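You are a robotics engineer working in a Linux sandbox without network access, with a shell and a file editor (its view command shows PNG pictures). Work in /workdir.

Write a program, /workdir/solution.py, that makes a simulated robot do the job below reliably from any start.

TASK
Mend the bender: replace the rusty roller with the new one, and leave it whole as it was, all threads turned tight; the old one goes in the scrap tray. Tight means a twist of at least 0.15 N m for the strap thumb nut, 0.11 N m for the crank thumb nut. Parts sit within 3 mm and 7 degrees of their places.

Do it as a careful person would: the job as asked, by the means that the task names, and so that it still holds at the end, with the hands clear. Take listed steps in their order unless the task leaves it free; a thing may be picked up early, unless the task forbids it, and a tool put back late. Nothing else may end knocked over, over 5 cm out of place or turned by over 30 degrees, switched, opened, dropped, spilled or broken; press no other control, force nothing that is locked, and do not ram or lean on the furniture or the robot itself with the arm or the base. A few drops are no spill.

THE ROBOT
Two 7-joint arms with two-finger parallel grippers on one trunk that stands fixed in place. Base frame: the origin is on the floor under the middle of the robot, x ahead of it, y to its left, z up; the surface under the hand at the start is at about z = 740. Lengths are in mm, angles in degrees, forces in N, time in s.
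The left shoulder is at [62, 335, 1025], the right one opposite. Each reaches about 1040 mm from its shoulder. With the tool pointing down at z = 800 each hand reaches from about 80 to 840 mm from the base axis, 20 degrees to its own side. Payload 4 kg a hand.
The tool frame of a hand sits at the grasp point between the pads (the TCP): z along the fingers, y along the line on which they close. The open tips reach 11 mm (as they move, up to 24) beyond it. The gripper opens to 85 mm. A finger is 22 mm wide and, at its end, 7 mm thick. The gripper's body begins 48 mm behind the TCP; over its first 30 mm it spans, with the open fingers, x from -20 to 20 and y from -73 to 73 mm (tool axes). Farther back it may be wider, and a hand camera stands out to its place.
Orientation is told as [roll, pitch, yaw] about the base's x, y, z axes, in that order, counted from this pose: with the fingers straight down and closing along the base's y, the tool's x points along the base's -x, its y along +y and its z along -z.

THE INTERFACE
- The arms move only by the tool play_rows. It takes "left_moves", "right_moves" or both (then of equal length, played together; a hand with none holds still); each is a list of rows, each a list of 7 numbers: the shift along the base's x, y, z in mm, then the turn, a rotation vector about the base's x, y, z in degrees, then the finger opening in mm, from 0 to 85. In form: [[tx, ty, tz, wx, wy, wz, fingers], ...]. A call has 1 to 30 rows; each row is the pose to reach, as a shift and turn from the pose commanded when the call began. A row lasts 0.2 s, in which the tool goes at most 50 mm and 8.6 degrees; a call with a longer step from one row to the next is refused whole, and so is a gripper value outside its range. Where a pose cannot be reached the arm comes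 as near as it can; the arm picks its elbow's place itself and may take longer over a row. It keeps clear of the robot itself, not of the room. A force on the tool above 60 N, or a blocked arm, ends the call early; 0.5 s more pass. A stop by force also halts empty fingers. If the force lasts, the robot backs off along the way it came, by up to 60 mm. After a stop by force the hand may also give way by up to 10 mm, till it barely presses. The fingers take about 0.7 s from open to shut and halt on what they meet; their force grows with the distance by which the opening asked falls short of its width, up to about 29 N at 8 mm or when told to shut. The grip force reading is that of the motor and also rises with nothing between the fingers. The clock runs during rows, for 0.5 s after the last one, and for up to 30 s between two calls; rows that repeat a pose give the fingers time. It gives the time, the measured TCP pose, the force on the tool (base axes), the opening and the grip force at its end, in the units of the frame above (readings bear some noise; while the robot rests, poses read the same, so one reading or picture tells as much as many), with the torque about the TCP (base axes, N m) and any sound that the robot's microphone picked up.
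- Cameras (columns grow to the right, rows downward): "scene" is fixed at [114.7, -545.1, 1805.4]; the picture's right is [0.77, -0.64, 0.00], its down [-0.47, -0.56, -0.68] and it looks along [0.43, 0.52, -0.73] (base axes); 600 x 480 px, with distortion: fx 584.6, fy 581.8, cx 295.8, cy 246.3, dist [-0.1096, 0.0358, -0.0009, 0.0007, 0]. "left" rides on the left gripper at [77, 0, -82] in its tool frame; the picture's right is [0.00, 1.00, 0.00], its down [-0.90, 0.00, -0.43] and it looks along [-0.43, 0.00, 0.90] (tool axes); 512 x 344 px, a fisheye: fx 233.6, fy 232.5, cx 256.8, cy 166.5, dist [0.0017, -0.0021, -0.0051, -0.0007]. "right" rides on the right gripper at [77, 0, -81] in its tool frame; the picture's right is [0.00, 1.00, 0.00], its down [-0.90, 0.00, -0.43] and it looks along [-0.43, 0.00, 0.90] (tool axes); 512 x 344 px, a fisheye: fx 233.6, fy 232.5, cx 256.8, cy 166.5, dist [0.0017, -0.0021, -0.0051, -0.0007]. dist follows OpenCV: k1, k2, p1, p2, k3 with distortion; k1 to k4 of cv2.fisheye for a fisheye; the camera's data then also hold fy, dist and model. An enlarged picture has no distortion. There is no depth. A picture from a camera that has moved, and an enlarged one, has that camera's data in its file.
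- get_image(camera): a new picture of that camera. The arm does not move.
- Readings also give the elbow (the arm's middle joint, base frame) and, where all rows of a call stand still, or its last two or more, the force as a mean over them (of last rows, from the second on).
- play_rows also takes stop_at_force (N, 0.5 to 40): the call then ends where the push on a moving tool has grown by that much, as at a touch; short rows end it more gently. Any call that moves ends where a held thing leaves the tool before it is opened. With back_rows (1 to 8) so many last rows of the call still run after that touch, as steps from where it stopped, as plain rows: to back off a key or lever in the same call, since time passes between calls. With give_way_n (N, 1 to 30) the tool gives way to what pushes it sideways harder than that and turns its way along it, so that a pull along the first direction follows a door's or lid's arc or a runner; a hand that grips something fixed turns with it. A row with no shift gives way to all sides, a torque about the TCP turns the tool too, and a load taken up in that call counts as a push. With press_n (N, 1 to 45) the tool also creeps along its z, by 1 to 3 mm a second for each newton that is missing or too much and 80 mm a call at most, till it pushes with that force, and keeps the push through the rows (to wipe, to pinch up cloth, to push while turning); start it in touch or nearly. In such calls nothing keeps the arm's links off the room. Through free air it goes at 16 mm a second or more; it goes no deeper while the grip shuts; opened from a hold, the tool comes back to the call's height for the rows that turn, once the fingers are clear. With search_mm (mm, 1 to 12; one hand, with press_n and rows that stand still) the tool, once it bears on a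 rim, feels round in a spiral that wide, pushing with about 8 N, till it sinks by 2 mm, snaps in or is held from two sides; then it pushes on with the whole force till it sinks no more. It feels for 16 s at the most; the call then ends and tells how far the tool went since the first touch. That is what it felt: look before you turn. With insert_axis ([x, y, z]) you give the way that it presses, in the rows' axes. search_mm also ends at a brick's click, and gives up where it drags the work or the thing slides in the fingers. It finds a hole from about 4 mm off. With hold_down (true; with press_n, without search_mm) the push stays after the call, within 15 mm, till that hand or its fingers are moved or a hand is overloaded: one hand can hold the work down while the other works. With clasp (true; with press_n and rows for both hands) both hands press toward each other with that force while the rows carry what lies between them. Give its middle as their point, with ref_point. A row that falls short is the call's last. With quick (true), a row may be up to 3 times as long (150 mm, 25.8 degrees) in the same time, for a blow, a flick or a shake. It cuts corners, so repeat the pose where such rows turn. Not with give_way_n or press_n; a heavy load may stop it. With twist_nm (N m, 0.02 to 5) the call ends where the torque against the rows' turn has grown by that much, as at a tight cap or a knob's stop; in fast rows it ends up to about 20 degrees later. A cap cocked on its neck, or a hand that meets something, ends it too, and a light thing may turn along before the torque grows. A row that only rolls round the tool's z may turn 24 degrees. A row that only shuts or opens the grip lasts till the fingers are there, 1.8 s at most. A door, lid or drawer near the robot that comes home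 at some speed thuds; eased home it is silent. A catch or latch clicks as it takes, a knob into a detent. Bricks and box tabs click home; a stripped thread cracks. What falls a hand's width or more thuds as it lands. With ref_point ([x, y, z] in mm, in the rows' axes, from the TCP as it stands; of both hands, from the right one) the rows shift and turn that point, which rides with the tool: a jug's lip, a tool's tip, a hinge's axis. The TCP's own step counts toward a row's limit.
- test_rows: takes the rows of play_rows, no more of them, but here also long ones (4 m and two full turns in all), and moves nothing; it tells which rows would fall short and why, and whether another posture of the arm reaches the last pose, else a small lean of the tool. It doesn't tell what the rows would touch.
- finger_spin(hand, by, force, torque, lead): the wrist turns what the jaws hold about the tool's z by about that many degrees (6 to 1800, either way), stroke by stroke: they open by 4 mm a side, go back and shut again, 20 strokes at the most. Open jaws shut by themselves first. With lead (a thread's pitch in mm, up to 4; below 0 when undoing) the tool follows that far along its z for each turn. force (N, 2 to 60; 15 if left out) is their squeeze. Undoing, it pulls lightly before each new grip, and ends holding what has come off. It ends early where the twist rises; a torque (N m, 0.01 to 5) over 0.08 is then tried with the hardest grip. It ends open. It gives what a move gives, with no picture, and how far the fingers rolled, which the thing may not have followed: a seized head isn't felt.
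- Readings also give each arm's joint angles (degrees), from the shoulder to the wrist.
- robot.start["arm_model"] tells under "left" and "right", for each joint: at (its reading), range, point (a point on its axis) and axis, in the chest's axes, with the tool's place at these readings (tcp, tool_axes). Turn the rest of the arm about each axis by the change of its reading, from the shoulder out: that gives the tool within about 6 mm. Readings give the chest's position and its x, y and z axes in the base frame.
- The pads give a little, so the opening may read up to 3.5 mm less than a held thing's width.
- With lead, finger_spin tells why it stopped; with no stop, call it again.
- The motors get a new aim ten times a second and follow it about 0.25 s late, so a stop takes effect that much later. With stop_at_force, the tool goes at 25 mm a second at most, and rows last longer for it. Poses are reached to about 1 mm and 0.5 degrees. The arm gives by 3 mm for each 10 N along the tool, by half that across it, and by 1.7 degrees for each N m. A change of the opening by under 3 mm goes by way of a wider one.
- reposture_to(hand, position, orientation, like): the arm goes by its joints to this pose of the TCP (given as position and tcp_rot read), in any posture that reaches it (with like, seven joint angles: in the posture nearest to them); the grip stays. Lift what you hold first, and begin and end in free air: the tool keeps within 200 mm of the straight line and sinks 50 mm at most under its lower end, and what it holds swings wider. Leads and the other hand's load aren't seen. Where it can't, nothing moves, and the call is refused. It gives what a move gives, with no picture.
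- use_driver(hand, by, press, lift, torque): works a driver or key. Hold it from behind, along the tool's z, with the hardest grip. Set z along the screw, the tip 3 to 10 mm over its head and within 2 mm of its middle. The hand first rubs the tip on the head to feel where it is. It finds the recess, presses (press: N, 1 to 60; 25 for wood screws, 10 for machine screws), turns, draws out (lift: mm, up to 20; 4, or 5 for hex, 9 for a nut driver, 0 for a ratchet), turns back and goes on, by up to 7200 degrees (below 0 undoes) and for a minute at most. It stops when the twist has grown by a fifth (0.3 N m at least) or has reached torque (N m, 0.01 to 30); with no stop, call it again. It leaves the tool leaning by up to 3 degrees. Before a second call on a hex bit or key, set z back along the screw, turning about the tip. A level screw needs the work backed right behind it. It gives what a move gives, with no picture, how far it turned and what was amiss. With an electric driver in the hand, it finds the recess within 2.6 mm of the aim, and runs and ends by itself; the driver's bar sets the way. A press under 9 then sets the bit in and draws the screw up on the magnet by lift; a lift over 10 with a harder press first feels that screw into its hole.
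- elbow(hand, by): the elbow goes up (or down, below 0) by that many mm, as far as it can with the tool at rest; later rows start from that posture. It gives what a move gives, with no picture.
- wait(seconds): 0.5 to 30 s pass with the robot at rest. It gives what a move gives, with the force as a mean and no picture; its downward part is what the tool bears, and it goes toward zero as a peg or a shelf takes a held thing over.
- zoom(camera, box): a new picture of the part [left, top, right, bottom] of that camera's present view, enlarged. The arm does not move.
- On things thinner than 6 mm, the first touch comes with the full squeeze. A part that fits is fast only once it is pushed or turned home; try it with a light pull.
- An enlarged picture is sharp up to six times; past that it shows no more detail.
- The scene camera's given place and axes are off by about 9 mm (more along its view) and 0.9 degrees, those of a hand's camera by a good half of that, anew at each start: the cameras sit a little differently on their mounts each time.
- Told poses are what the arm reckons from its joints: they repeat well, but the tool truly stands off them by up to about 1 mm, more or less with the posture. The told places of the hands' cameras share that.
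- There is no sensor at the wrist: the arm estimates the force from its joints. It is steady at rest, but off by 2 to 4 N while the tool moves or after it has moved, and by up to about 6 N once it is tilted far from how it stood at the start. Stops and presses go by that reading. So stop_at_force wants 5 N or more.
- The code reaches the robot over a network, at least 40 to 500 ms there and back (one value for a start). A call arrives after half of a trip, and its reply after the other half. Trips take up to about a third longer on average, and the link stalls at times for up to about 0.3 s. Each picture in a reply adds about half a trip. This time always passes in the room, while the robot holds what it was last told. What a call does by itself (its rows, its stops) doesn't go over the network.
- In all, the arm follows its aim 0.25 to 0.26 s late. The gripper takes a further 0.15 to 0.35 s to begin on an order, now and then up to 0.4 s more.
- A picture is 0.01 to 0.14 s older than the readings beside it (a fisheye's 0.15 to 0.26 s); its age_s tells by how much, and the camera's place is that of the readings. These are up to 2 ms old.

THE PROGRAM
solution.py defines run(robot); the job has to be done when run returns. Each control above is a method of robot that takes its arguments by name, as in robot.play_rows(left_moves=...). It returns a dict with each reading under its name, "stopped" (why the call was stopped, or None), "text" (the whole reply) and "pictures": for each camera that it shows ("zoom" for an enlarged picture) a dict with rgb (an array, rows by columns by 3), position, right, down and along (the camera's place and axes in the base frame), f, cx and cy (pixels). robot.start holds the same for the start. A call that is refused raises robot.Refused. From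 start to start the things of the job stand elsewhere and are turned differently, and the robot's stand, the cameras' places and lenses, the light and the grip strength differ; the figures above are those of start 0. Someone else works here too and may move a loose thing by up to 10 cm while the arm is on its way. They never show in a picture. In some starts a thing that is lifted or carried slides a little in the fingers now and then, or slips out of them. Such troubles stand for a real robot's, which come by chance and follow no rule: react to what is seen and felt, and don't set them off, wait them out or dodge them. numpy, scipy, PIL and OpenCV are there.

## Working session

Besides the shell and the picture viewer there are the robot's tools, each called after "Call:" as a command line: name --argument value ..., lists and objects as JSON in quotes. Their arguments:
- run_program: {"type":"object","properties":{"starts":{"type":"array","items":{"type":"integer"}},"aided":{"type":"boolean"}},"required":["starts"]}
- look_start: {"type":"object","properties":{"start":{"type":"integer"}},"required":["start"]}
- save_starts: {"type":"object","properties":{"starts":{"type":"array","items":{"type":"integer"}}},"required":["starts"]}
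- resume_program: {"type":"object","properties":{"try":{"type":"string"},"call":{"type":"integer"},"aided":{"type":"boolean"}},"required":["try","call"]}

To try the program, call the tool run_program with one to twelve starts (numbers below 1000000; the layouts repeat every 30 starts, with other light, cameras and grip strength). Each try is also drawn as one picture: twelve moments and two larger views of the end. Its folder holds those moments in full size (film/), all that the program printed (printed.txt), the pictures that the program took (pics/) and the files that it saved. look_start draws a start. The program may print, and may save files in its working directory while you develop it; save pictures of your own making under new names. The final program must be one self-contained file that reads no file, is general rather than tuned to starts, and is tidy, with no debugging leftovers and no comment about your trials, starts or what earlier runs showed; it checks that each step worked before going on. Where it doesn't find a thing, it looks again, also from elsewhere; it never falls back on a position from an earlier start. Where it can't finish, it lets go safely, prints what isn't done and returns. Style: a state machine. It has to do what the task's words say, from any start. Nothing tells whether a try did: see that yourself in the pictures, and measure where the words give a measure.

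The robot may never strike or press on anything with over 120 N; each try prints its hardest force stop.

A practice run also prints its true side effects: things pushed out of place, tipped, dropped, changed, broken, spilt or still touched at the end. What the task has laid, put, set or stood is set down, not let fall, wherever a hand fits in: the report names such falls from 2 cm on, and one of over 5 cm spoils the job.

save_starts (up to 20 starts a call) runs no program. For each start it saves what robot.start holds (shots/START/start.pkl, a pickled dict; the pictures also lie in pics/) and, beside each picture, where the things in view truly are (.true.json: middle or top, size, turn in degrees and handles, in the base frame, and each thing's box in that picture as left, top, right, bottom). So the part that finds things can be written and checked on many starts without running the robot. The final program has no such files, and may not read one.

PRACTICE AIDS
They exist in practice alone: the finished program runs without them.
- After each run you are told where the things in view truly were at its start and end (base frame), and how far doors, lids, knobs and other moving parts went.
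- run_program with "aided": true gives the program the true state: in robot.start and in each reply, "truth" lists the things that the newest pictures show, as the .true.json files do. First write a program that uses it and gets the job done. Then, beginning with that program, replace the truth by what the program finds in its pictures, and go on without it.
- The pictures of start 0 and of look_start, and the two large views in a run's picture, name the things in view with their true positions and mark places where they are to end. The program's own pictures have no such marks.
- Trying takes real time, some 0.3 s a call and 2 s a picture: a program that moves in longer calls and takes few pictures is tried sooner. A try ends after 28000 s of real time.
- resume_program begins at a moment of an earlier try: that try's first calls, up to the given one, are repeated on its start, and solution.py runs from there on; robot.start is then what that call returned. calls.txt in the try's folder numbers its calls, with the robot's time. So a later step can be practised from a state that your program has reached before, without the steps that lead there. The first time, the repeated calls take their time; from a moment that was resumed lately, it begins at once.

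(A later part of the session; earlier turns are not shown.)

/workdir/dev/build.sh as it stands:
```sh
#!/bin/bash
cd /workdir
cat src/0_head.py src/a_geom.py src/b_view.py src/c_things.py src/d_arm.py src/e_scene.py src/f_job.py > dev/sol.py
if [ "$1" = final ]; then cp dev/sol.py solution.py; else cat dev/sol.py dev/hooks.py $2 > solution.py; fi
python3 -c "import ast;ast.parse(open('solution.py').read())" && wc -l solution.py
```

Call:
run_program --starts '[0,9,24]' --aided true

```text
start 0: the program ran to its end; ended at 19 s after 7 calls; force stops 0; side effects: none; picture: runs/034_start0/film.png
truly, at the start (base frame, mm): guide roller middle [563.0, 190.0, 780.0], turned -90.0 degrees; guide roller middle [563.0, 130.0, 780.0], turned -90.0 degrees; new roller middle [698.0, 292.0, 766.0], turned 3.0 degrees; top strap middle [596.0, 160.0, 798.0], turned -90.0 degrees; bender crank middle [566.0, 160.0, 843.0], turned 180.0 degrees; strap thumb nut middle [596.0, 218.0, 809.0], turned -90.0 degrees; strap thumb nut middle [596.0, 102.0, 809.0], turned -90.0 degrees; crank thumb nut middle [596.0, 160.0, 846.0], turned -90.0 degrees; rusty roller middle [596.0, 160.0, 798.0], turned -90.0 degrees; tray top [610.0, -60.0, 744.0], turned -123.0 degrees; scrap tray middle [610.0, -60.0, 755.0], turned -123.0 degrees; leaflet middle [860.0, 287.0, 873.0], turned -95.0 degrees
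truly, at the end (base frame, mm): guide roller middle [563.0, 190.0, 780.0], turned -90.0 degrees; guide roller middle [563.0, 130.0, 780.0], turned -90.0 degrees; new roller middle [698.0, 292.0, 766.0], turned 3.0 degrees; top strap middle [596.0, 160.0, 798.0], turned -90.0 degrees; bender crank middle [566.0, 160.0, 843.0], turned 180.0 degrees; strap thumb nut middle [596.0, 218.0, 809.0], turned -90.0 degrees; strap thumb nut middle [596.0, 102.0, 809.0], turned -90.0 degrees; crank thumb nut middle [596.0, 160.0, 846.0], turned -90.0 degrees; rusty roller middle [596.0, 160.0, 798.0], turned -90.0 degrees; tray top [610.0, -60.0, 744.0], turned -123.0 degrees; scrap tray middle [610.0, -60.0, 755.0], turned -123.0 degrees; leaflet middle [860.0, 287.0, 873.0], turned -95.0 degrees
{'stopped': None, 'right_position': [259.5, -600.4, 1100.0], 'right_tcp_rot': [-0.2, 0.1, -116.7], 'right_joint angles': [-10.2, 3.1, 46.8, 94.3, -2.2, 83.8, 120.5], 'right_elbow': [86.1, -342.0, 1445.0]} []
END t 17.0 calls 6 mishaps 0 elbow (335.0, 'c3') leant 0 cpu 1

start 9: the program ran to its end; ended at 17 s after 7 calls; force stops 0; side effects: none; picture: runs/034_start9/film.png
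truly, at the start (base frame, mm): guide roller middle [414.0, 190.0, 780.0], turned -90.0 degrees; guide roller middle [414.0, 130.0, 780.0], turned -90.0 degrees; new roller middle [302.0, 299.0, 766.0], turned 144.0 degrees; top strap middle [446.0, 160.0, 798.0], turned -90.0 degrees; bender crank middle [416.0, 160.0, 843.0], turned 180.0 degrees; strap thumb nut middle [446.0, 218.0, 809.0], turned -90.0 degrees; strap thumb nut middle [446.0, 102.0, 809.0], turned -90.0 degrees; crank thumb nut middle [446.0, 160.0, 846.0], turned -90.0 degrees; rusty roller middle [446.0, 160.0, 798.0], turned -90.0 degrees; tray top [480.0, -50.0, 744.0], turned -83.0 degrees; scrap tray middle [480.0, -50.0, 755.0], turned -83.0 degrees; leaflet middle [719.0, 269.0, 873.0], turned -94.0 degrees
truly, at the end (base frame, mm): guide roller middle [414.0, 190.0, 780.0], turned -90.0 degrees; guide roller middle [414.0, 130.0, 780.0], turned -90.0 degrees; new roller middle [302.0, 299.0, 766.0], turned 144.0 degrees; top strap middle [446.0, 160.0, 798.0], turned -90.0 degrees; bender crank middle [416.0, 160.0, 843.0], turned 180.0 degrees; strap thumb nut middle [446.0, 218.0, 809.0], turned -90.0 degrees; strap thumb nut middle [446.0, 102.0, 809.0], turned -90.0 degrees; crank thumb nut middle [446.0, 160.0, 846.0], turned -90.0 degrees; rusty roller middle [446.0, 160.0, 798.0], turned -90.0 degrees; tray top [480.0, -50.0, 744.0], turned -83.0 degrees; leaflet middle [719.0, 269.0, 873.0], turned -94.0 degrees; scrap tray middle [480.0, -50.0, 755.0], turned -83.0 degrees
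{'stopped': None, 'right_position': [260.2, -600.6, 1099.9], 'right_tcp_rot': [0.0, 0.0, -118.1], 'right_joint angles': [-5.0, 3.2, 52.4, 94.5, -2.5, 83.6, 119.5], 'right_elbow': [87.1, -340.1, 1445.1]} []
END t 16.1 calls 6 mishaps 0 elbow (335.0, 'c3') leant 0 cpu 1

start 24: the program ran to its end; ended at 19 s after 7 calls; force stops 0; side effects: none; picture: runs/034_start24/film.png
truly, at the start (base frame, mm): guide roller middle [614.0, 240.0, 780.0], turned -90.0 degrees; guide roller middle [614.0, 180.0, 780.0], turned -90.0 degrees; new roller middle [820.0, 198.0, 766.0], turned 112.0 degrees; top strap middle [646.0, 210.0, 798.0], turned -90.0 degrees; bender crank middle [616.0, 210.0, 843.0], turned 180.0 degrees; strap thumb nut middle [646.0, 268.0, 809.0], turned -90.0 degrees; strap thumb nut middle [646.0, 152.0, 809.0], turned -90.0 degrees; crank thumb nut middle [646.0, 210.0, 846.0], turned -90.0 degrees; rusty roller middle [646.0, 210.0, 798.0], turned -90.0 degrees; tray top [723.0, 37.0, 744.0], turned -58.0 degrees; scrap tray middle [723.0, 37.0, 755.0], turned -58.0 degrees; ukulele neck block middle [788.0, -190.0, 766.0], turned -90.0 degrees
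truly, at the end (base frame, mm): guide roller middle [614.0, 240.0, 780.0], turned -90.0 degrees; guide roller middle [614.0, 180.0, 780.0], turned -90.0 degrees; new roller middle [820.0, 198.0, 766.0], turned 112.0 degrees; top strap middle [646.0, 210.0, 798.0], turned -90.0 degrees; bender crank middle [616.0, 210.0, 843.0], turned 180.0 degrees; strap thumb nut middle [646.0, 268.0, 809.0], turned -90.0 degrees; strap thumb nut middle [646.0, 152.0, 809.0], turned -90.0 degrees; crank thumb nut middle [646.0, 210.0, 846.0], turned -90.0 degrees; rusty roller middle [646.0, 210.0, 798.0], turned -90.0 degrees; tray top [723.0, 37.0, 744.0], turned -58.0 degrees; scrap tray middle [723.0, 37.0, 755.0], turned -58.0 degrees
{'stopped': None, 'right_position': [259.2, -600.5, 1099.8], 'right_tcp_rot': [0.0, 0.2, -103.8], 'right_joint angles': [-41.9, 3.0, 12.9, 93.5, -0.8, 83.7, 131.2], 'right_elbow': [74.0, -350.1, 1445.1]} []
END t 17.2 calls 6 mishaps 0 elbow (335.1, 'c3') leant 0 cpu 1
```

```bash
cd /workdir && ls runs/034_start*/pics | tr '\n' ' '; python3 - <<'EOF'
import cv2,glob,numpy as np
rows=[]
for s in (0,9,24):
    ims=[cv2.imread(sorted(glob.glob(f'/workdir/runs/034_start{s}/pics/*{c}.png'))[-1]) for c in ('scene','right')]
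    rows.append(np.hstack([cv2.resize(i,(int(i.shape[1]*300/i.shape[0]),300)) for i in ims]))
w=max(r.shape[1] for r in rows)
cv2.imwrite('/workdir/dev/a.png',np.vstack([np.pad(r,((0,0),(0,w-r.shape[1]),(0,0))) for r in rows]))
EOF
```

```text
runs/034_start0/pics: 000_left.json 000_left.png 000_right.json 000_right.png 000_scene.json 000_scene.png 007_left.json 007_left.png 008_right.json 008_right.png 009_scene.json 009_scene.png  runs/034_start24/pics: 000_left.json 000_left.png 000_right.json 000_right.png 000_scene.json 000_scene.png 007_left.json 007_left.png 008_right.json 008_right.png 009_scene.json 009_scene.png  runs/034_start9/pics: 000_left.json 000_left.png 000_right.json 000_right.png 000_scene.json 000_scene.png 007_left.json 007_left.png 008_right.json 008_right.png 009_scene.json 009_scene.png 
```

View /workdir/dev/a.png

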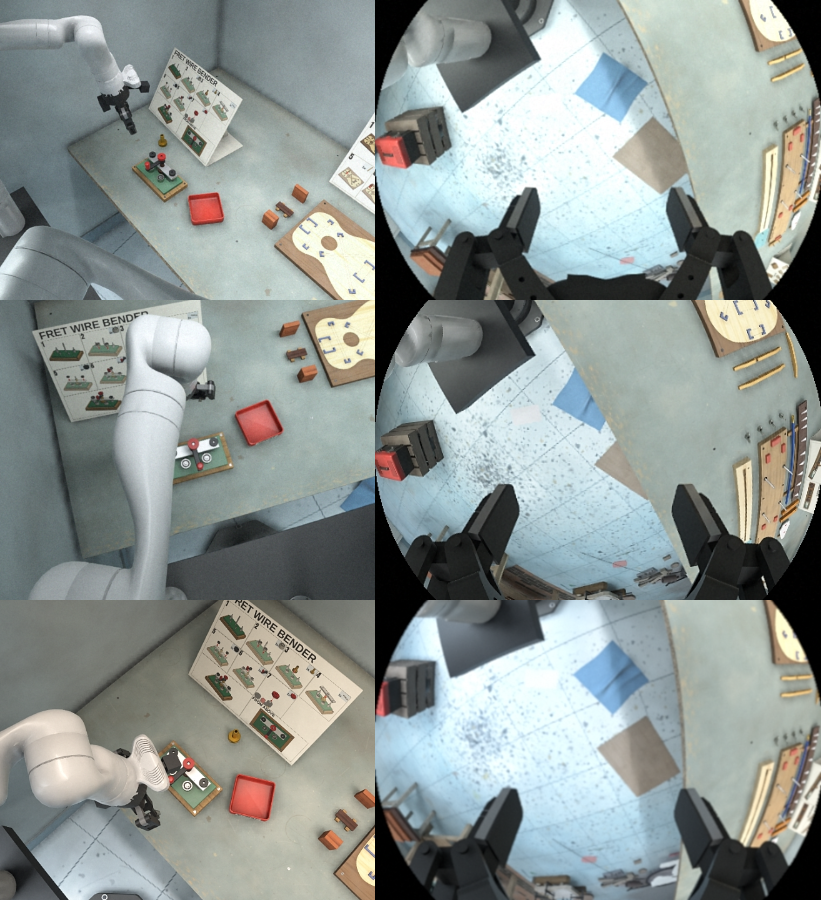

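```bash
cd /workdir && dev/build.sh dev dev/x6.py
```

```text
1825 solution.py
```

Call:
run_program --starts '[12,18,20,24,25,26,27,28,29,2]' --aided true

```text
start 12: the program ran to its end; ended at 1478 s after 576 calls; force stops 0; side effects: none; picture: runs/035_start12/film.png
truly, at the start (base frame, mm): guide roller middle [513.0, 190.0, 780.0], turned -90.0 degrees; guide roller middle [513.0, 130.0, 780.0], turned -90.0 degrees; new roller middle [418.0, 244.0, 766.0], turned -50.0 degrees; top strap middle [546.0, 160.0, 798.0], turned -90.0 degrees; bender crank middle [516.0, 160.0, 843.0], turned 180.0 degrees; strap thumb nut middle [546.0, 218.0, 809.0], turned -90.0 degrees; strap thumb nut middle [546.0, 102.0, 809.0], turned -90.0 degrees; crank thumb nut middle [546.0, 160.0, 846.0], turned -90.0 degrees; rusty roller middle [546.0, 160.0, 798.0], turned -90.0 degrees; tray top [606.0, -93.0, 744.0], turned -60.0 degrees; scrap tray middle [606.0, -93.0, 755.0], turned -60.0 degrees
truly, at the end (base frame, mm): guide roller middle [513.0, 190.0, 780.0], turned -90.0 degrees; guide roller middle [513.0, 130.0, 780.0], turned -90.0 degrees; top strap middle [545.0, 160.0, 798.0], turned -90.0 degrees; bender crank middle [516.0, 160.0, 844.0], turned 179.0 degrees; strap thumb nut middle [546.0, 218.0, 809.0], turned -85.0 degrees; strap thumb nut middle [546.0, 102.0, 809.0], turned -30.0 degrees; crank thumb nut middle [546.0, 160.0, 846.0], turned -11.0 degrees; rusty roller middle [612.0, -106.0, 770.0], turned -150.0 degrees; tray top [612.0, -106.0, 744.0], turned -67.0 degrees; leaflet middle [868.0, 130.0, 873.0], turned -97.0 degrees; scrap tray middle [612.0, -106.0, 755.0], turned -67.0 degrees
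END t 1477.2 calls 576 mishaps 4 elbow (443.1, 'c87') leant 0 cpu 99

start 18: the program ran to its end; ended at 1674 s after 696 calls; force stops 0; side effects: none; picture: runs/035_start18/film.png
truly, at the start (base frame, mm): guide roller middle [613.0, 140.0, 780.0], turned -90.0 degrees; guide roller middle [613.0, 80.0, 780.0], turned -90.0 degrees; new roller middle [716.0, 113.0, 766.0], turned -10.0 degrees; top strap middle [646.0, 110.0, 798.0], turned -90.0 degrees; bender crank middle [616.0, 110.0, 843.0], turned 180.0 degrees; strap thumb nut middle [646.0, 168.0, 809.0], turned -90.0 degrees; strap thumb nut middle [646.0, 52.0, 809.0], turned -90.0 degrees; crank thumb nut middle [646.0, 110.0, 846.0], turned -90.0 degrees; rusty roller middle [646.0, 110.0, 798.0], turned -90.0 degrees; tray top [727.0, -97.0, 744.0], turned -89.0 degrees
truly, at the end (base frame, mm): guide roller middle [614.0, 140.0, 780.0], turned -91.0 degrees; guide roller middle [613.0, 80.0, 780.0], turned -90.0 degrees; new roller middle [646.0, 110.0, 798.0], turned -78.0 degrees; top strap middle [646.0, 110.0, 798.0], turned -90.0 degrees; bender crank middle [616.0, 110.0, 844.0], turned 179.0 degrees; strap thumb nut middle [646.0, 168.0, 809.0], turned -116.0 degrees; strap thumb nut middle [646.0, 52.0, 809.0], turned 50.0 degrees; crank thumb nut middle [646.0, 110.0, 846.0], turned -22.0 degrees; rusty roller middle [727.0, -98.0, 770.0], turned 79.0 degrees; tray top [727.0, -97.0, 744.0], turned -89.0 degrees; leaflet middle [908.0, 232.0, 873.0], turned -75.0 degrees; scrap tray middle [727.0, -97.0, 755.0], turned -89.0 degrees
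END t 1673.9 calls 696 mishaps 4 elbow (340.0, 'c2') leant 0 cpu 145

start 20: the program ran to its end; ended at 2133 s after 770 calls; force stops 0; side effects: fb top on the floor; picture: runs/035_start20/film.png
truly, at the start (base frame, mm): guide roller middle [514.0, 140.0, 780.0], turned -90.0 degrees; guide roller middle [514.0, 80.0, 780.0], turned -90.0 degrees; new roller middle [469.0, 262.0, 766.0], turned 99.0 degrees; top strap middle [546.0, 110.0, 798.0], turned -90.0 degrees; bender crank middle [516.0, 110.0, 843.0], turned 180.0 degrees; strap thumb nut middle [546.0, 168.0, 809.0], turned -90.0 degrees; strap thumb nut middle [546.0, 52.0, 809.0], turned -90.0 degrees; crank thumb nut middle [546.0, 110.0, 846.0], turned -90.0 degrees; rusty roller middle [546.0, 110.0, 798.0], turned -90.0 degrees; tray top [613.0, -97.0, 744.0], turned -89.0 degrees; scrap tray middle [613.0, -97.0, 755.0], turned -89.0 degrees; ukulele neck block middle [688.0, -290.0, 766.0], turned -90.0 degrees
truly, at the end (base frame, mm): guide roller middle [513.0, 140.0, 780.0], turned -91.0 degrees; guide roller middle [514.0, 80.0, 780.0], turned -90.0 degrees; new roller middle [546.0, 110.0, 798.0], turned 104.0 degrees; top strap middle [546.0, 110.0, 798.0], turned -90.0 degrees; bender crank middle [516.0, 107.0, 842.0], turned -175.0 degrees; strap thumb nut middle [546.0, 168.0, 809.0], turned -52.0 degrees; strap thumb nut middle [546.0, 52.0, 809.0], turned -46.0 degrees; rusty roller middle [612.0, -97.0, 770.0], turned -105.0 degrees; tray top [613.0, -97.0, 744.0], turned -89.0 degrees; scrap tray middle [613.0, -97.0, 755.0], turned -89.0 degrees; leaflet middle [928.0, 102.0, 873.0], turned -105.0 degrees
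Not done: crank thumb nut.
END t 2132.6 calls 770 mishaps 9 elbow (397.0, 'c86') leant 0 cpu 453

start 24: the program ran to its end; ended at 1335 s after 494 calls; force stops 0; side effects: none; picture: runs/035_start24/film.png
truly, at the start (base frame, mm): guide roller middle [614.0, 240.0, 780.0], turned -90.0 degrees; guide roller middle [614.0, 180.0, 780.0], turned -90.0 degrees; new roller middle [820.0, 198.0, 766.0], turned 112.0 degrees; top strap middle [646.0, 210.0, 798.0], turned -90.0 degrees; bender crank middle [616.0, 210.0, 843.0], turned 180.0 degrees; strap thumb nut middle [646.0, 268.0, 809.0], turned -90.0 degrees; strap thumb nut middle [646.0, 152.0, 809.0], turned -90.0 degrees; crank thumb nut middle [646.0, 210.0, 846.0], turned -90.0 degrees; rusty roller middle [646.0, 210.0, 798.0], turned -90.0 degrees; tray top [723.0, 37.0, 744.0], turned -58.0 degrees; scrap tray middle [723.0, 37.0, 755.0], turned -58.0 degrees; ukulele neck block middle [788.0, -190.0, 766.0], turned -90.0 degrees
truly, at the end (base frame, mm): guide roller middle [614.0, 240.0, 780.0], turned -90.0 degrees; guide roller middle [614.0, 180.0, 780.0], turned -90.0 degrees; new roller middle [646.0, 210.0, 798.0], turned 100.0 degrees; top strap middle [646.0, 210.0, 798.0], turned -90.0 degrees; bender crank middle [616.0, 211.0, 844.0], turned 178.0 degrees; strap thumb nut middle [646.0, 268.0, 809.0], turned -54.0 degrees; strap thumb nut middle [646.0, 152.0, 809.0], turned -99.0 degrees; crank thumb nut middle [646.0, 210.0, 846.0], turned 7.0 degrees; rusty roller middle [709.0, 43.0, 770.0], turned -123.0 degrees; tray top [724.0, 37.0, 744.0], turned -58.0 degrees; scrap tray middle [724.0, 37.0, 755.0], turned -58.0 degrees; leaflet middle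 [969.0, 234.0, 873.0], turned -89.0 degrees
END t 1334.3 calls 494 mishaps 0 elbow (433.1, 'c89') leant 0 cpu 37

start 25: the program ran to its end; ended at 1931 s after 772 calls; force stops 0; side effects: none; picture: runs/035_start25/film.png
truly, at the start (base frame, mm): guide roller middle [414.0, 190.0, 780.0], turned -90.0 degrees; guide roller middle [414.0, 130.0, 780.0], turned -90.0 degrees; new roller middle [578.0, 137.0, 766.0], turned -75.0 degrees; top strap middle [446.0, 160.0, 798.0], turned -90.0 degrees; bender crank middle [416.0, 160.0, 843.0], turned 180.0 degrees; strap thumb nut middle [446.0, 218.0, 809.0], turned -90.0 degrees; strap thumb nut middle [446.0, 102.0, 809.0], turned -90.0 degrees; crank thumb nut middle [446.0, 160.0, 846.0], turned -90.0 degrees; rusty roller middle [446.0, 160.0, 798.0], turned -90.0 degrees; tray top [471.0, -42.0, 744.0], turned -109.0 degrees; scrap tray middle [471.0, -42.0, 755.0], turned -109.0 degrees; ukulele neck block middle [588.0, -240.0, 766.0], turned -90.0 degrees; bridge plate middle [668.0, -240.0, 751.0], turned -90.0 degrees; bridge plate rest middle [668.0, -240.0, 744.0], turned -90.0 degrees; leaflet middle [764.0, 170.0, 873.0], turned -102.0 degrees
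truly, at the end (base frame, mm): guide roller middle [414.0, 190.0, 780.0], turned -90.0 degrees; guide roller middle [414.0, 130.0, 780.0], turned -90.0 degrees; new roller middle [446.0, 160.0, 798.0], turned -160.0 degrees; top strap middle [446.0, 160.0, 798.0], turned -90.0 degrees; bender crank middle [416.0, 161.0, 843.0], turned 178.0 degrees; strap thumb nut middle [446.0, 218.0, 809.0], turned -171.0 degrees; strap thumb nut middle [446.0, 102.0, 809.0], turned -97.0 degrees; crank thumb nut middle [446.0, 160.0, 846.0], turned -25.0 degrees; rusty roller middle [476.0, -49.0, 761.0], turned -14.0 degrees; tray top [469.0, -42.0, 744.0], turned -109.0 degrees; scrap tray middle [469.0, -42.0, 755.0], turned -109.0 degrees; leaflet middle [764.0, 170.0, 873.0], turned -102.0 degrees
END t 1930.6 calls 772 mishaps 7 elbow (453.1, 'c147') leant 0 cpu 266

start 26: the program ran to its end; ended at 1664 s after 697 calls; force stops 0; side effects: none; picture: runs/035_start26/film.png
truly, at the start (base frame, mm): guide roller middle [513.0, 140.0, 780.0], turned -90.0 degrees; guide roller middle [513.0, 80.0, 780.0], turned -90.0 degrees; new roller middle [446.0, -101.0, 766.0], turned -116.0 degrees; top strap middle [546.0, 110.0, 798.0], turned -90.0 degrees; bender crank middle [516.0, 110.0, 843.0], turned 180.0 degrees; strap thumb nut middle [546.0, 168.0, 809.0], turned -90.0 degrees; strap thumb nut middle [546.0, 52.0, 809.0], turned -90.0 degrees; crank thumb nut middle [546.0, 110.0, 846.0], turned -90.0 degrees; rusty roller middle [546.0, 110.0, 798.0], turned -90.0 degrees; tray top [726.0, -66.0, 744.0], turned -100.0 degrees; leaflet middle [785.0, 228.0, 873.0], turned -89.0 degrees; ukulele neck block middle [688.0, -290.0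, 766.0], turned -90.0 degrees; scrap tray middle [726.0, -66.0, 755.0], turned -100.0 degrees
truly, at the end (base frame, mm): guide roller middle [513.0, 140.0, 780.0], turned -90.0 degrees; guide roller middle [513.0, 80.0, 780.0], turned -90.0 degrees; new roller middle [546.0, 110.0, 798.0], turned -85.0 degrees; top strap middle [546.0, 111.0, 798.0], turned -90.0 degrees; bender crank middle [516.0, 110.0, 844.0], turned 180.0 degrees; strap thumb nut middle [546.0, 168.0, 809.0], turned 57.0 degrees; strap thumb nut middle [546.0, 52.0, 809.0], turned -2.0 degrees; crank thumb nut middle [546.0, 110.0, 846.0], turned -49.0 degrees; rusty roller middle [714.0, -57.0, 770.0], turned 171.0 degrees; tray top [726.0, -67.0, 744.0], turned -100.0 degrees; leaflet middle [789.0, 230.0, 873.0], turned -88.0 degrees; scrap tray middle [726.0, -67.0, 755.0], turned -100.0 degrees
END t 1663.5 calls 697 mishaps 5 elbow (407.9, 'c2') leant 0 cpu 156

start 27: the program ran to its end; ended at 1234 s after 443 calls; force stops 0; side effects: none; picture: runs/035_start27/film.png
truly, at the start (base frame, mm): guide roller middle [513.0, 140.0, 780.0], turned -90.0 degrees; guide roller middle [513.0, 80.0, 780.0], turned -90.0 degrees; new roller middle [479.0, -48.0, 766.0], turned 12.0 degrees; top strap middle [546.0, 110.0, 798.0], turned -90.0 degrees; bender crank middle [516.0, 110.0, 843.0], turned 180.0 degrees; strap thumb nut middle [546.0, 168.0, 809.0], turned -90.0 degrees; strap thumb nut middle [546.0, 52.0, 809.0], turned -90.0 degrees; crank thumb nut middle [546.0, 110.0, 846.0], turned -90.0 degrees; rusty roller middle [546.0, 110.0, 798.0], turned -90.0 degrees; tray top [613.0, -94.0, 744.0], turned -96.0 degrees; scrap tray middle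 [613.0, -94.0, 755.0], turned -96.0 degrees
truly, at the end (base frame, mm): guide roller middle [513.0, 140.0, 780.0], turned -90.0 degrees; guide roller middle [513.0, 81.0, 780.0], turned -85.0 degrees; new roller middle [479.0, -48.0, 766.0], turned 12.0 degrees; top strap middle [532.0, 381.0, 744.0], turned 0.0 degrees; bender crank middle [553.0, 253.0, 759.0], turned 162.0 degrees; strap thumb nut middle [487.0, -130.0, 747.0], turned 137.0 degrees; strap thumb nut middle [455.0, 260.0, 747.0], turned -166.0 degrees; crank thumb nut middle [396.0, -9.0, 747.0], turned 128.0 degrees; rusty roller middle [454.0, 24.0, 757.0], turned 7.0 degrees; tray top [612.0, -113.0, 744.0], turned -98.0 degrees; scrap tray middle [612.0, -113.0, 755.0], turned -98.0 degrees
Not done: rusty roller, new roller, top strap, right strap thumb nut, left strap thumb nut, crank, crank thumb nut.
END t 1234.2 calls 443 mishaps 11 elbow (403.9, 'c381') leant 0 cpu 195

start 28: the program ran to its end; ended at 1679 s after 647 calls; force stops 0; side effects: none; picture: runs/035_start28/film.png
truly, at the start (base frame, mm): guide roller middle [513.0, 240.0, 780.0], turned -90.0 degrees; guide roller middle [513.0, 180.0, 780.0], turned -90.0 degrees; new roller middle [507.0, 6.0, 766.0], turned -51.0 degrees; top strap middle [546.0, 210.0, 798.0], turned -90.0 degrees; bender crank middle [516.0, 210.0, 843.0], turned 180.0 degrees; strap thumb nut middle [546.0, 268.0, 809.0], turned -90.0 degrees; strap thumb nut middle [546.0, 152.0, 809.0], turned -90.0 degrees; crank thumb nut middle [546.0, 210.0, 846.0], turned -90.0 degrees; rusty roller middle [546.0, 210.0, 798.0], turned -90.0 degrees; tray top [637.0, 5.0, 744.0], turned -101.0 degrees
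truly, at the end (base frame, mm): guide roller middle [513.0, 240.0, 780.0], turned -89.0 degrees; guide roller middle [513.0, 180.0, 780.0], turned -92.0 degrees; new roller middle [546.0, 210.0, 798.0], turned -36.0 degrees; top strap middle [546.0, 210.0, 798.0], turned -90.0 degrees; bender crank middle [516.0, 210.0, 844.0], turned 179.0 degrees; strap thumb nut middle [546.0, 268.0, 809.0], turned -65.0 degrees; strap thumb nut middle [546.0, 152.0, 809.0], turned 11.0 degrees; crank thumb nut middle [546.0, 210.0, 846.0], turned -7.0 degrees; rusty roller middle [639.0, 4.0, 770.0], turned -126.0 degrees; tray top [637.0, 5.0, 744.0], turned -100.0 degrees; scrap tray middle [637.0, 5.0, 755.0], turned -100.0 degrees
END t 1678.0 calls 647 mishaps 5 elbow (448.1, 'c69') leant 0 cpu 150

start 29: the program ran to its end; ended at 1444 s after 609 calls; force stops 0; side effects: none; picture: runs/035_start29/film.png
truly, at the start (base frame, mm): guide roller middle [463.0, 190.0, 780.0], turned -90.0 degrees; guide roller middle [463.0, 130.0, 780.0], turned -90.0 degrees; new roller middle [414.0, 346.0, 766.0], turned -158.0 degrees; top strap middle [496.0, 160.0, 798.0], turned -90.0 degrees; bender crank middle [466.0, 160.0, 843.0], turned 180.0 degrees; strap thumb nut middle [496.0, 218.0, 809.0], turned -90.0 degrees; strap thumb nut middle [496.0, 102.0, 809.0], turned -90.0 degrees; crank thumb nut middle [496.0, 160.0, 846.0], turned -90.0 degrees; rusty roller middle [496.0, 160.0, 798.0], turned -90.0 degrees; tray top [589.0, -82.0, 744.0], turned -123.0 degrees; scrap tray middle [589.0, -82.0, 755.0], turned -123.0 degrees; ukulele neck block middle [638.0, -240.0, 766.0], turned -90.0 degrees; bridge plate middle [718.0, -240.0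, 751.0], turned -90.0 degrees
truly, at the end (base frame, mm): guide roller middle [463.0, 190.0, 780.0], turned -90.0 degrees; guide roller middle [463.0, 130.0, 780.0], turned -90.0 degrees; top strap middle [497.0, 160.0, 798.0], turned -90.0 degrees; bender crank middle [466.0, 160.0, 844.0], turned -180.0 degrees; strap thumb nut middle [496.0, 218.0, 809.0], turned -19.0 degrees; strap thumb nut middle [496.0, 102.0, 809.0], turned -36.0 degrees; crank thumb nut middle [496.0, 160.0, 846.0], turned -95.0 degrees; rusty roller middle [588.0, -82.0, 770.0], turned -136.0 degrees; tray top [589.0, -82.0, 744.0], turned -123.0 degrees; scrap tray middle [589.0, -82.0, 755.0], turned -123.0 degrees
END t 1443.9 calls 609 mishaps 4 elbow (432.0, 'c88') leant 0 cpu 84

start 2: the program ran to its end; ended at 2743 s after 859 calls; force stops 0; side effects: none; picture: runs/035_start2/film.png
truly, at the start (base frame, mm): guide roller middle [563.0, 140.0, 780.0], turned -90.0 degrees; guide roller middle [563.0, 80.0, 780.0], turned -90.0 degrees; new roller middle [721.0, 333.0, 766.0], turned -163.0 degrees; top strap middle [596.0, 110.0, 798.0], turned -90.0 degrees; bender crank middle [566.0, 110.0, 843.0], turned 180.0 degrees; strap thumb nut middle [596.0, 168.0, 809.0], turned -90.0 degrees; strap thumb nut middle [596.0, 52.0, 809.0], turned -90.0 degrees; crank thumb nut middle [596.0, 110.0, 846.0], turned -90.0 degrees; rusty roller middle [596.0, 110.0, 798.0], turned -90.0 degrees; tray top [634.0, -142.0, 744.0], turned -79.0 degrees
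truly, at the end (base frame, mm): guide roller middle [563.0, 140.0, 780.0], turned -90.0 degrees; guide roller middle [563.0, 80.0, 780.0], turned -90.0 degrees; new roller middle [596.0, 110.0, 798.0], turned 145.0 degrees; top strap middle [596.0, 110.0, 798.0], turned -90.0 degrees; bender crank middle [566.0, 108.0, 842.0], turned -176.0 degrees; strap thumb nut middle [596.0, 168.0, 809.0], turned -95.0 degrees; strap thumb nut middle [596.0, 52.0, 809.0], turned 144.0 degrees; crank thumb nut middle [109.0, -187.0, 53.0], turned 74.0 degrees; rusty roller middle [633.0, -142.0, 770.0], turned -153.0 degrees; tray top [634.0, -142.0, 744.0], turned -79.0 degrees; leaflet middle [891.0, 80.0, 873.0], turned -86.0 degrees; scrap tray middle [634.0, -142.0, 755.0], turned -79.0 degrees
Not done: crank thumb nut.
END t 2743.2 calls 859 mishaps 9 elbow (374.2, 'c87') leant 0 cpu 692
```

```bash
cd /workdir && ls && ls dev && cp -r src dev/src_v6 && cat dev/build.sh && cat dev/rep3.sh && cat dev/rep.sh
```

```text
dev
pics
runs
shots
solution.py
src
start0
a.png
b.png
build.sh
cal1.pkl
cal4.pkl
cal5.pkl
cal9.pkl
dropposes.pkl
drops.py
ed.py
hooks.py
lg.py
lib0.py
lib1.py
m0.png
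m12.png
m18.png
m24.png
m6.png
makes.pkl
mech.py
mont.py
o1
o2
ortho.py
ov.py
rep.sh
rep2.sh
rep3.sh
show.py
sol.py
src_v1
src_v2
src_v3
src_v4
src_v5
t1.py
t10.py
t11.py
t12.py
t13.py
t14.py
t15.py
t16.py
t17.py
t18.py
t19.py
t2.py
t20.py
t21.py
t22.py
t23.py
t24.py
t25.py
t26.py
t3.py
t4.py
t5.py
t6.py
t7.py
t8.py
t9.py
tab.py
vt.py
x1.py
x2.py
x3.py
x4.py
x5.py
x6.py
x7.py
x8.py
#!/bin/bash
cd /workdir
cat src/0_head.py src/a_geom.py src/b_view.py src/c_things.py src/d_arm.py src/e_scene.py src/f_job.py > dev/sol.py
if [ "$1" = final ]; then cp dev/sol.py solution.py; else cat dev/sol.py dev/hooks.py $2 > solution.py; fi
python3 -c "import ast;ast.parse(open('solution.py').read())" && wc -l solution.py
#!/bin/bash
# rep3.sh RUN START [LINES]: the log from the last drop on
f=/workdir/runs/$1_start$2/log.txt
n=$(grep -n "DROP" $f | tail -${4:-1} | head -1 | cut -d: -f1)
tail -n +$n $f | grep -v "on purpose\|get_clear\|met 0.00\|likely#\|survey\| x1 \|peek" | sed 's/thumb //; s/ \+/ /g; s/\.0\b//g' | cut -c1-${5:-130} | head -${3:-20}
#!/bin/bash
# rep.sh RUN : short report
for d in $(ls -d /workdir/runs/$1_start* | sort -t t -k4 -n); do
  echo "== ${d##*/}: twist $(grep '^    twist' $d/log.txt | awk '{printf "%s ",$2}') | $(grep -c 'turn_crank' $d/log.txt) turns, $(grep -c spiral $d/log.txt) spirals, $(( $(grep -c '    search' $d/log.txt) - 2 )) searches, slid $(grep 'hand#' $d/log.txt | sed 's/.*slid \[\([^]]*\)\].*/\1/' | awk -F, '{m=sqrt($1*$1+$3*$3); if(m>2||$5*$5>4) printf "%.1f/%.0f° ",m,$5}')"
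  grep 'Mishap\|Trace\|Error' $d/log.txt | uniq -c | cut -c5-120 | head -${2:-6}
done
```

```bash
cd /workdir && dev/rep3.sh 035 27 60
```

```text
DROP rusty roller 98
 search rusty roller
 make#36 x2 rusty roller met 0.68 at [644.4,-30.8,761.2] tilt 105 err [0.5,-0,0.6] tilt 105
 see#37 crank nut met 0.48 at [554.8,64,791.7] yaw 108.3 tilt 120 err [0.3,-0.1,2.7] tilt 62
 search crank nut
 make#39 x2 crank nut met 0.93 at [553.5,63.6,782.2] tilt 62 err [0.1,0.2,0.5] tilt 62
711s c233 take rusty roller
 see#40 rusty roller met 0.69 at [643.8,-30.2,761.2] yaw 122 tilt 105 err [-0.1,0.5,0.6] tilt 105
 see#41 rusty roller met 0.74 at [643.8,-30.2,761.2] yaw 122 tilt 105 err [-0.1,0.5,0.6] tilt 105
 grip lean 10 width 14.4 off [-0.1,0.3,-0.3,-0.2,-0.1,0] wj [7,45,-35,171] j [14,60,-28,70,26,47,14] e 247.1
733s c242 lift rusty roller
736s c243 scrap rusty roller
 see#42 scrap tray met 0.82 at [613,-108,740] yaw -6 tilt 0 err [-1,3,-0.8] dyaw -0 tilt 0
 see#43 scrap tray met 0.77 at [603.5,-109.4,740] yaw -5.7 tilt 0 err [-10.5,1.6,-0.8] dyaw 0.3 tilt 0
Mishap: the scrap tray is not where it was.
747s c248 park rusty roller
 down lean -35 rest 60 off [0.2,0.4,-0.4,-0.2,-0.3,0.3] wj [-38,57,-36,75] j [40,48,-26,99,52,71,24] e 137
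 search rusty roller
 make#46 x2 rusty roller met 0.68 at [407.7,73.8,761.2] tilt 105 err [-0.5,0.2,0.6] tilt 105
779s c263 take crank nut
 see#47 crank nut met 0.96 at [553.2,63.7,782.2] yaw 96.7 tilt 62 err [-0.3,0.3,0.5] tilt 62
799s c265 drag crank nut
 see#49 rusty roller met 0.76 at [407.6,74.2,761.2] yaw 60.8 tilt 105 err [-0.5,0.6,0.6] tilt 105
 search crank nut
 make#51 x2 crank nut met 0.91 at [621.8,56.1,755] tilt 180 err [-0.3,0.1,0.5] tilt 180
832s c279 take crank nut
 see#52 crank nut met 0.95 at [621.1,56,755] yaw 0 tilt 180 err [-1.1,0,0.5] tilt 180
 see#53 crank nut met 0.96 at [621.9,56.1,755] yaw 0 tilt 180 err [-0.2,0.1,0.5] tilt 180
 grip lean -15 width 27.6 off [-0.2,-0.3,-0,0,0.1,0.2] wj [-7,30,198,182] j [45,54,32,86,-39,36,-163] e 91.1
859s c289 lift crank nut
862s c290 park crank nut
 down lean 50 rest 115 off [-0.3,0.2,-0.7,0.3,0.2,0.1] wj [-52,69,140,-33] j [94,64,34,79,21,57,-118] e -51.1
 see#55 rusty roller met 0.66 at [407,73.7,761.2] yaw 60.6 tilt 105 err [-1,-0.1,0.6] tilt 105
 search crank nut
 make#57 x2 crank nut met 0.93 at [417.8,-94,755] tilt 180 err [-0.4,-0,0.5] tilt 180
898s c306 take crank nut
 see#58 crank nut met 0.95 at [417.7,-93.7,755] yaw 0 tilt 180 err [-0.5,0.3,0.5] tilt 180
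 see#59 crank nut met 0.94 at [417.6,-94.1,755] yaw 0 tilt 180 err [-0.5,-0.1,0.5] tilt 180
 grip lean -35 width 27.6 off [-0.1,0.2,-0.6,0.3,-0.2,0] wj [-23,92,-37,-20] j [56,73,-22,45,41,96,29] e 0.9
922s c315 lift crank nut
925s c316 park crank nut
 down lean 50 rest 95 off [0.6,0.2,-0.8,-0.2,-0.1,-0] wj [-50,73,136,-42] j [84,64,13,71,40,68,-129] e -44.9
 see#61 rusty roller met 0.79 at [407.5,74.2,761.2] yaw 60.8 tilt 105 err [-0.6,0.5,0.6] tilt 105
 search crank nut
 make#63 x2 crank nut met 0.87 at [404.2,-133.6,754.7] tilt 90 err [-0.2,0.1,0.5] tilt 90
962s c332 take crank nut
 see#64 crank nut met 0.95 at [404.1,-133.6,754.7] yaw 29.1 tilt 90 err [-0.3,0.1,0.5] tilt 90
 see#65 crank nut met 0.96 at [405,-133.4,754.7] yaw 29.6 tilt 90 err [0.5,0.3,0.5] tilt 90
 grip lean -35 width 27.6 off [0,-0.1,-0.5,-0.2,-0.2,0] wj [33,74,50,113] j [27,66,-19,62,-15,69,-59] e 161
985s c341 lift crank nut
988s c342 park crank nut
 down lean 50 rest 5 off [-0,-0.2,-0.9,0.2,0.3,0.3] wj [-37,82,148,-24] j [79,64,20,73,21,78,-136] e -41.1
 see#67 rusty roller met 0.79 at [407.6,74.3,761.2] yaw 60.9 tilt 105 err [-0.5,0.6,0.6] tilt 105
 search crank nut
 make#69 x2 crank nut met 0.97 at [396,-9.1,740] tilt 0 err [0.1,-0.1,0.5] tilt 0
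1024s c358 take rusty roller
 see#70 rusty roller met 0.66 at [407.1,73.6,761.2] yaw 60.7 tilt 105 err [-1,-0.1,0.6] tilt 105
 see#71 rusty roller met 0.78 at [407.2,74.4,761.2] yaw 60.7 tilt 105 err [-0.9,0.7,0.6] tilt 105
 grip lean -0 width 14.4 off [-0.1,-0.5,0.5,-0.1,-0,-0.3] wj [-0,31,-88,193] j [8,46,-35,109,42,38,51] e 295.8
1047s c367 lift rusty roller
```

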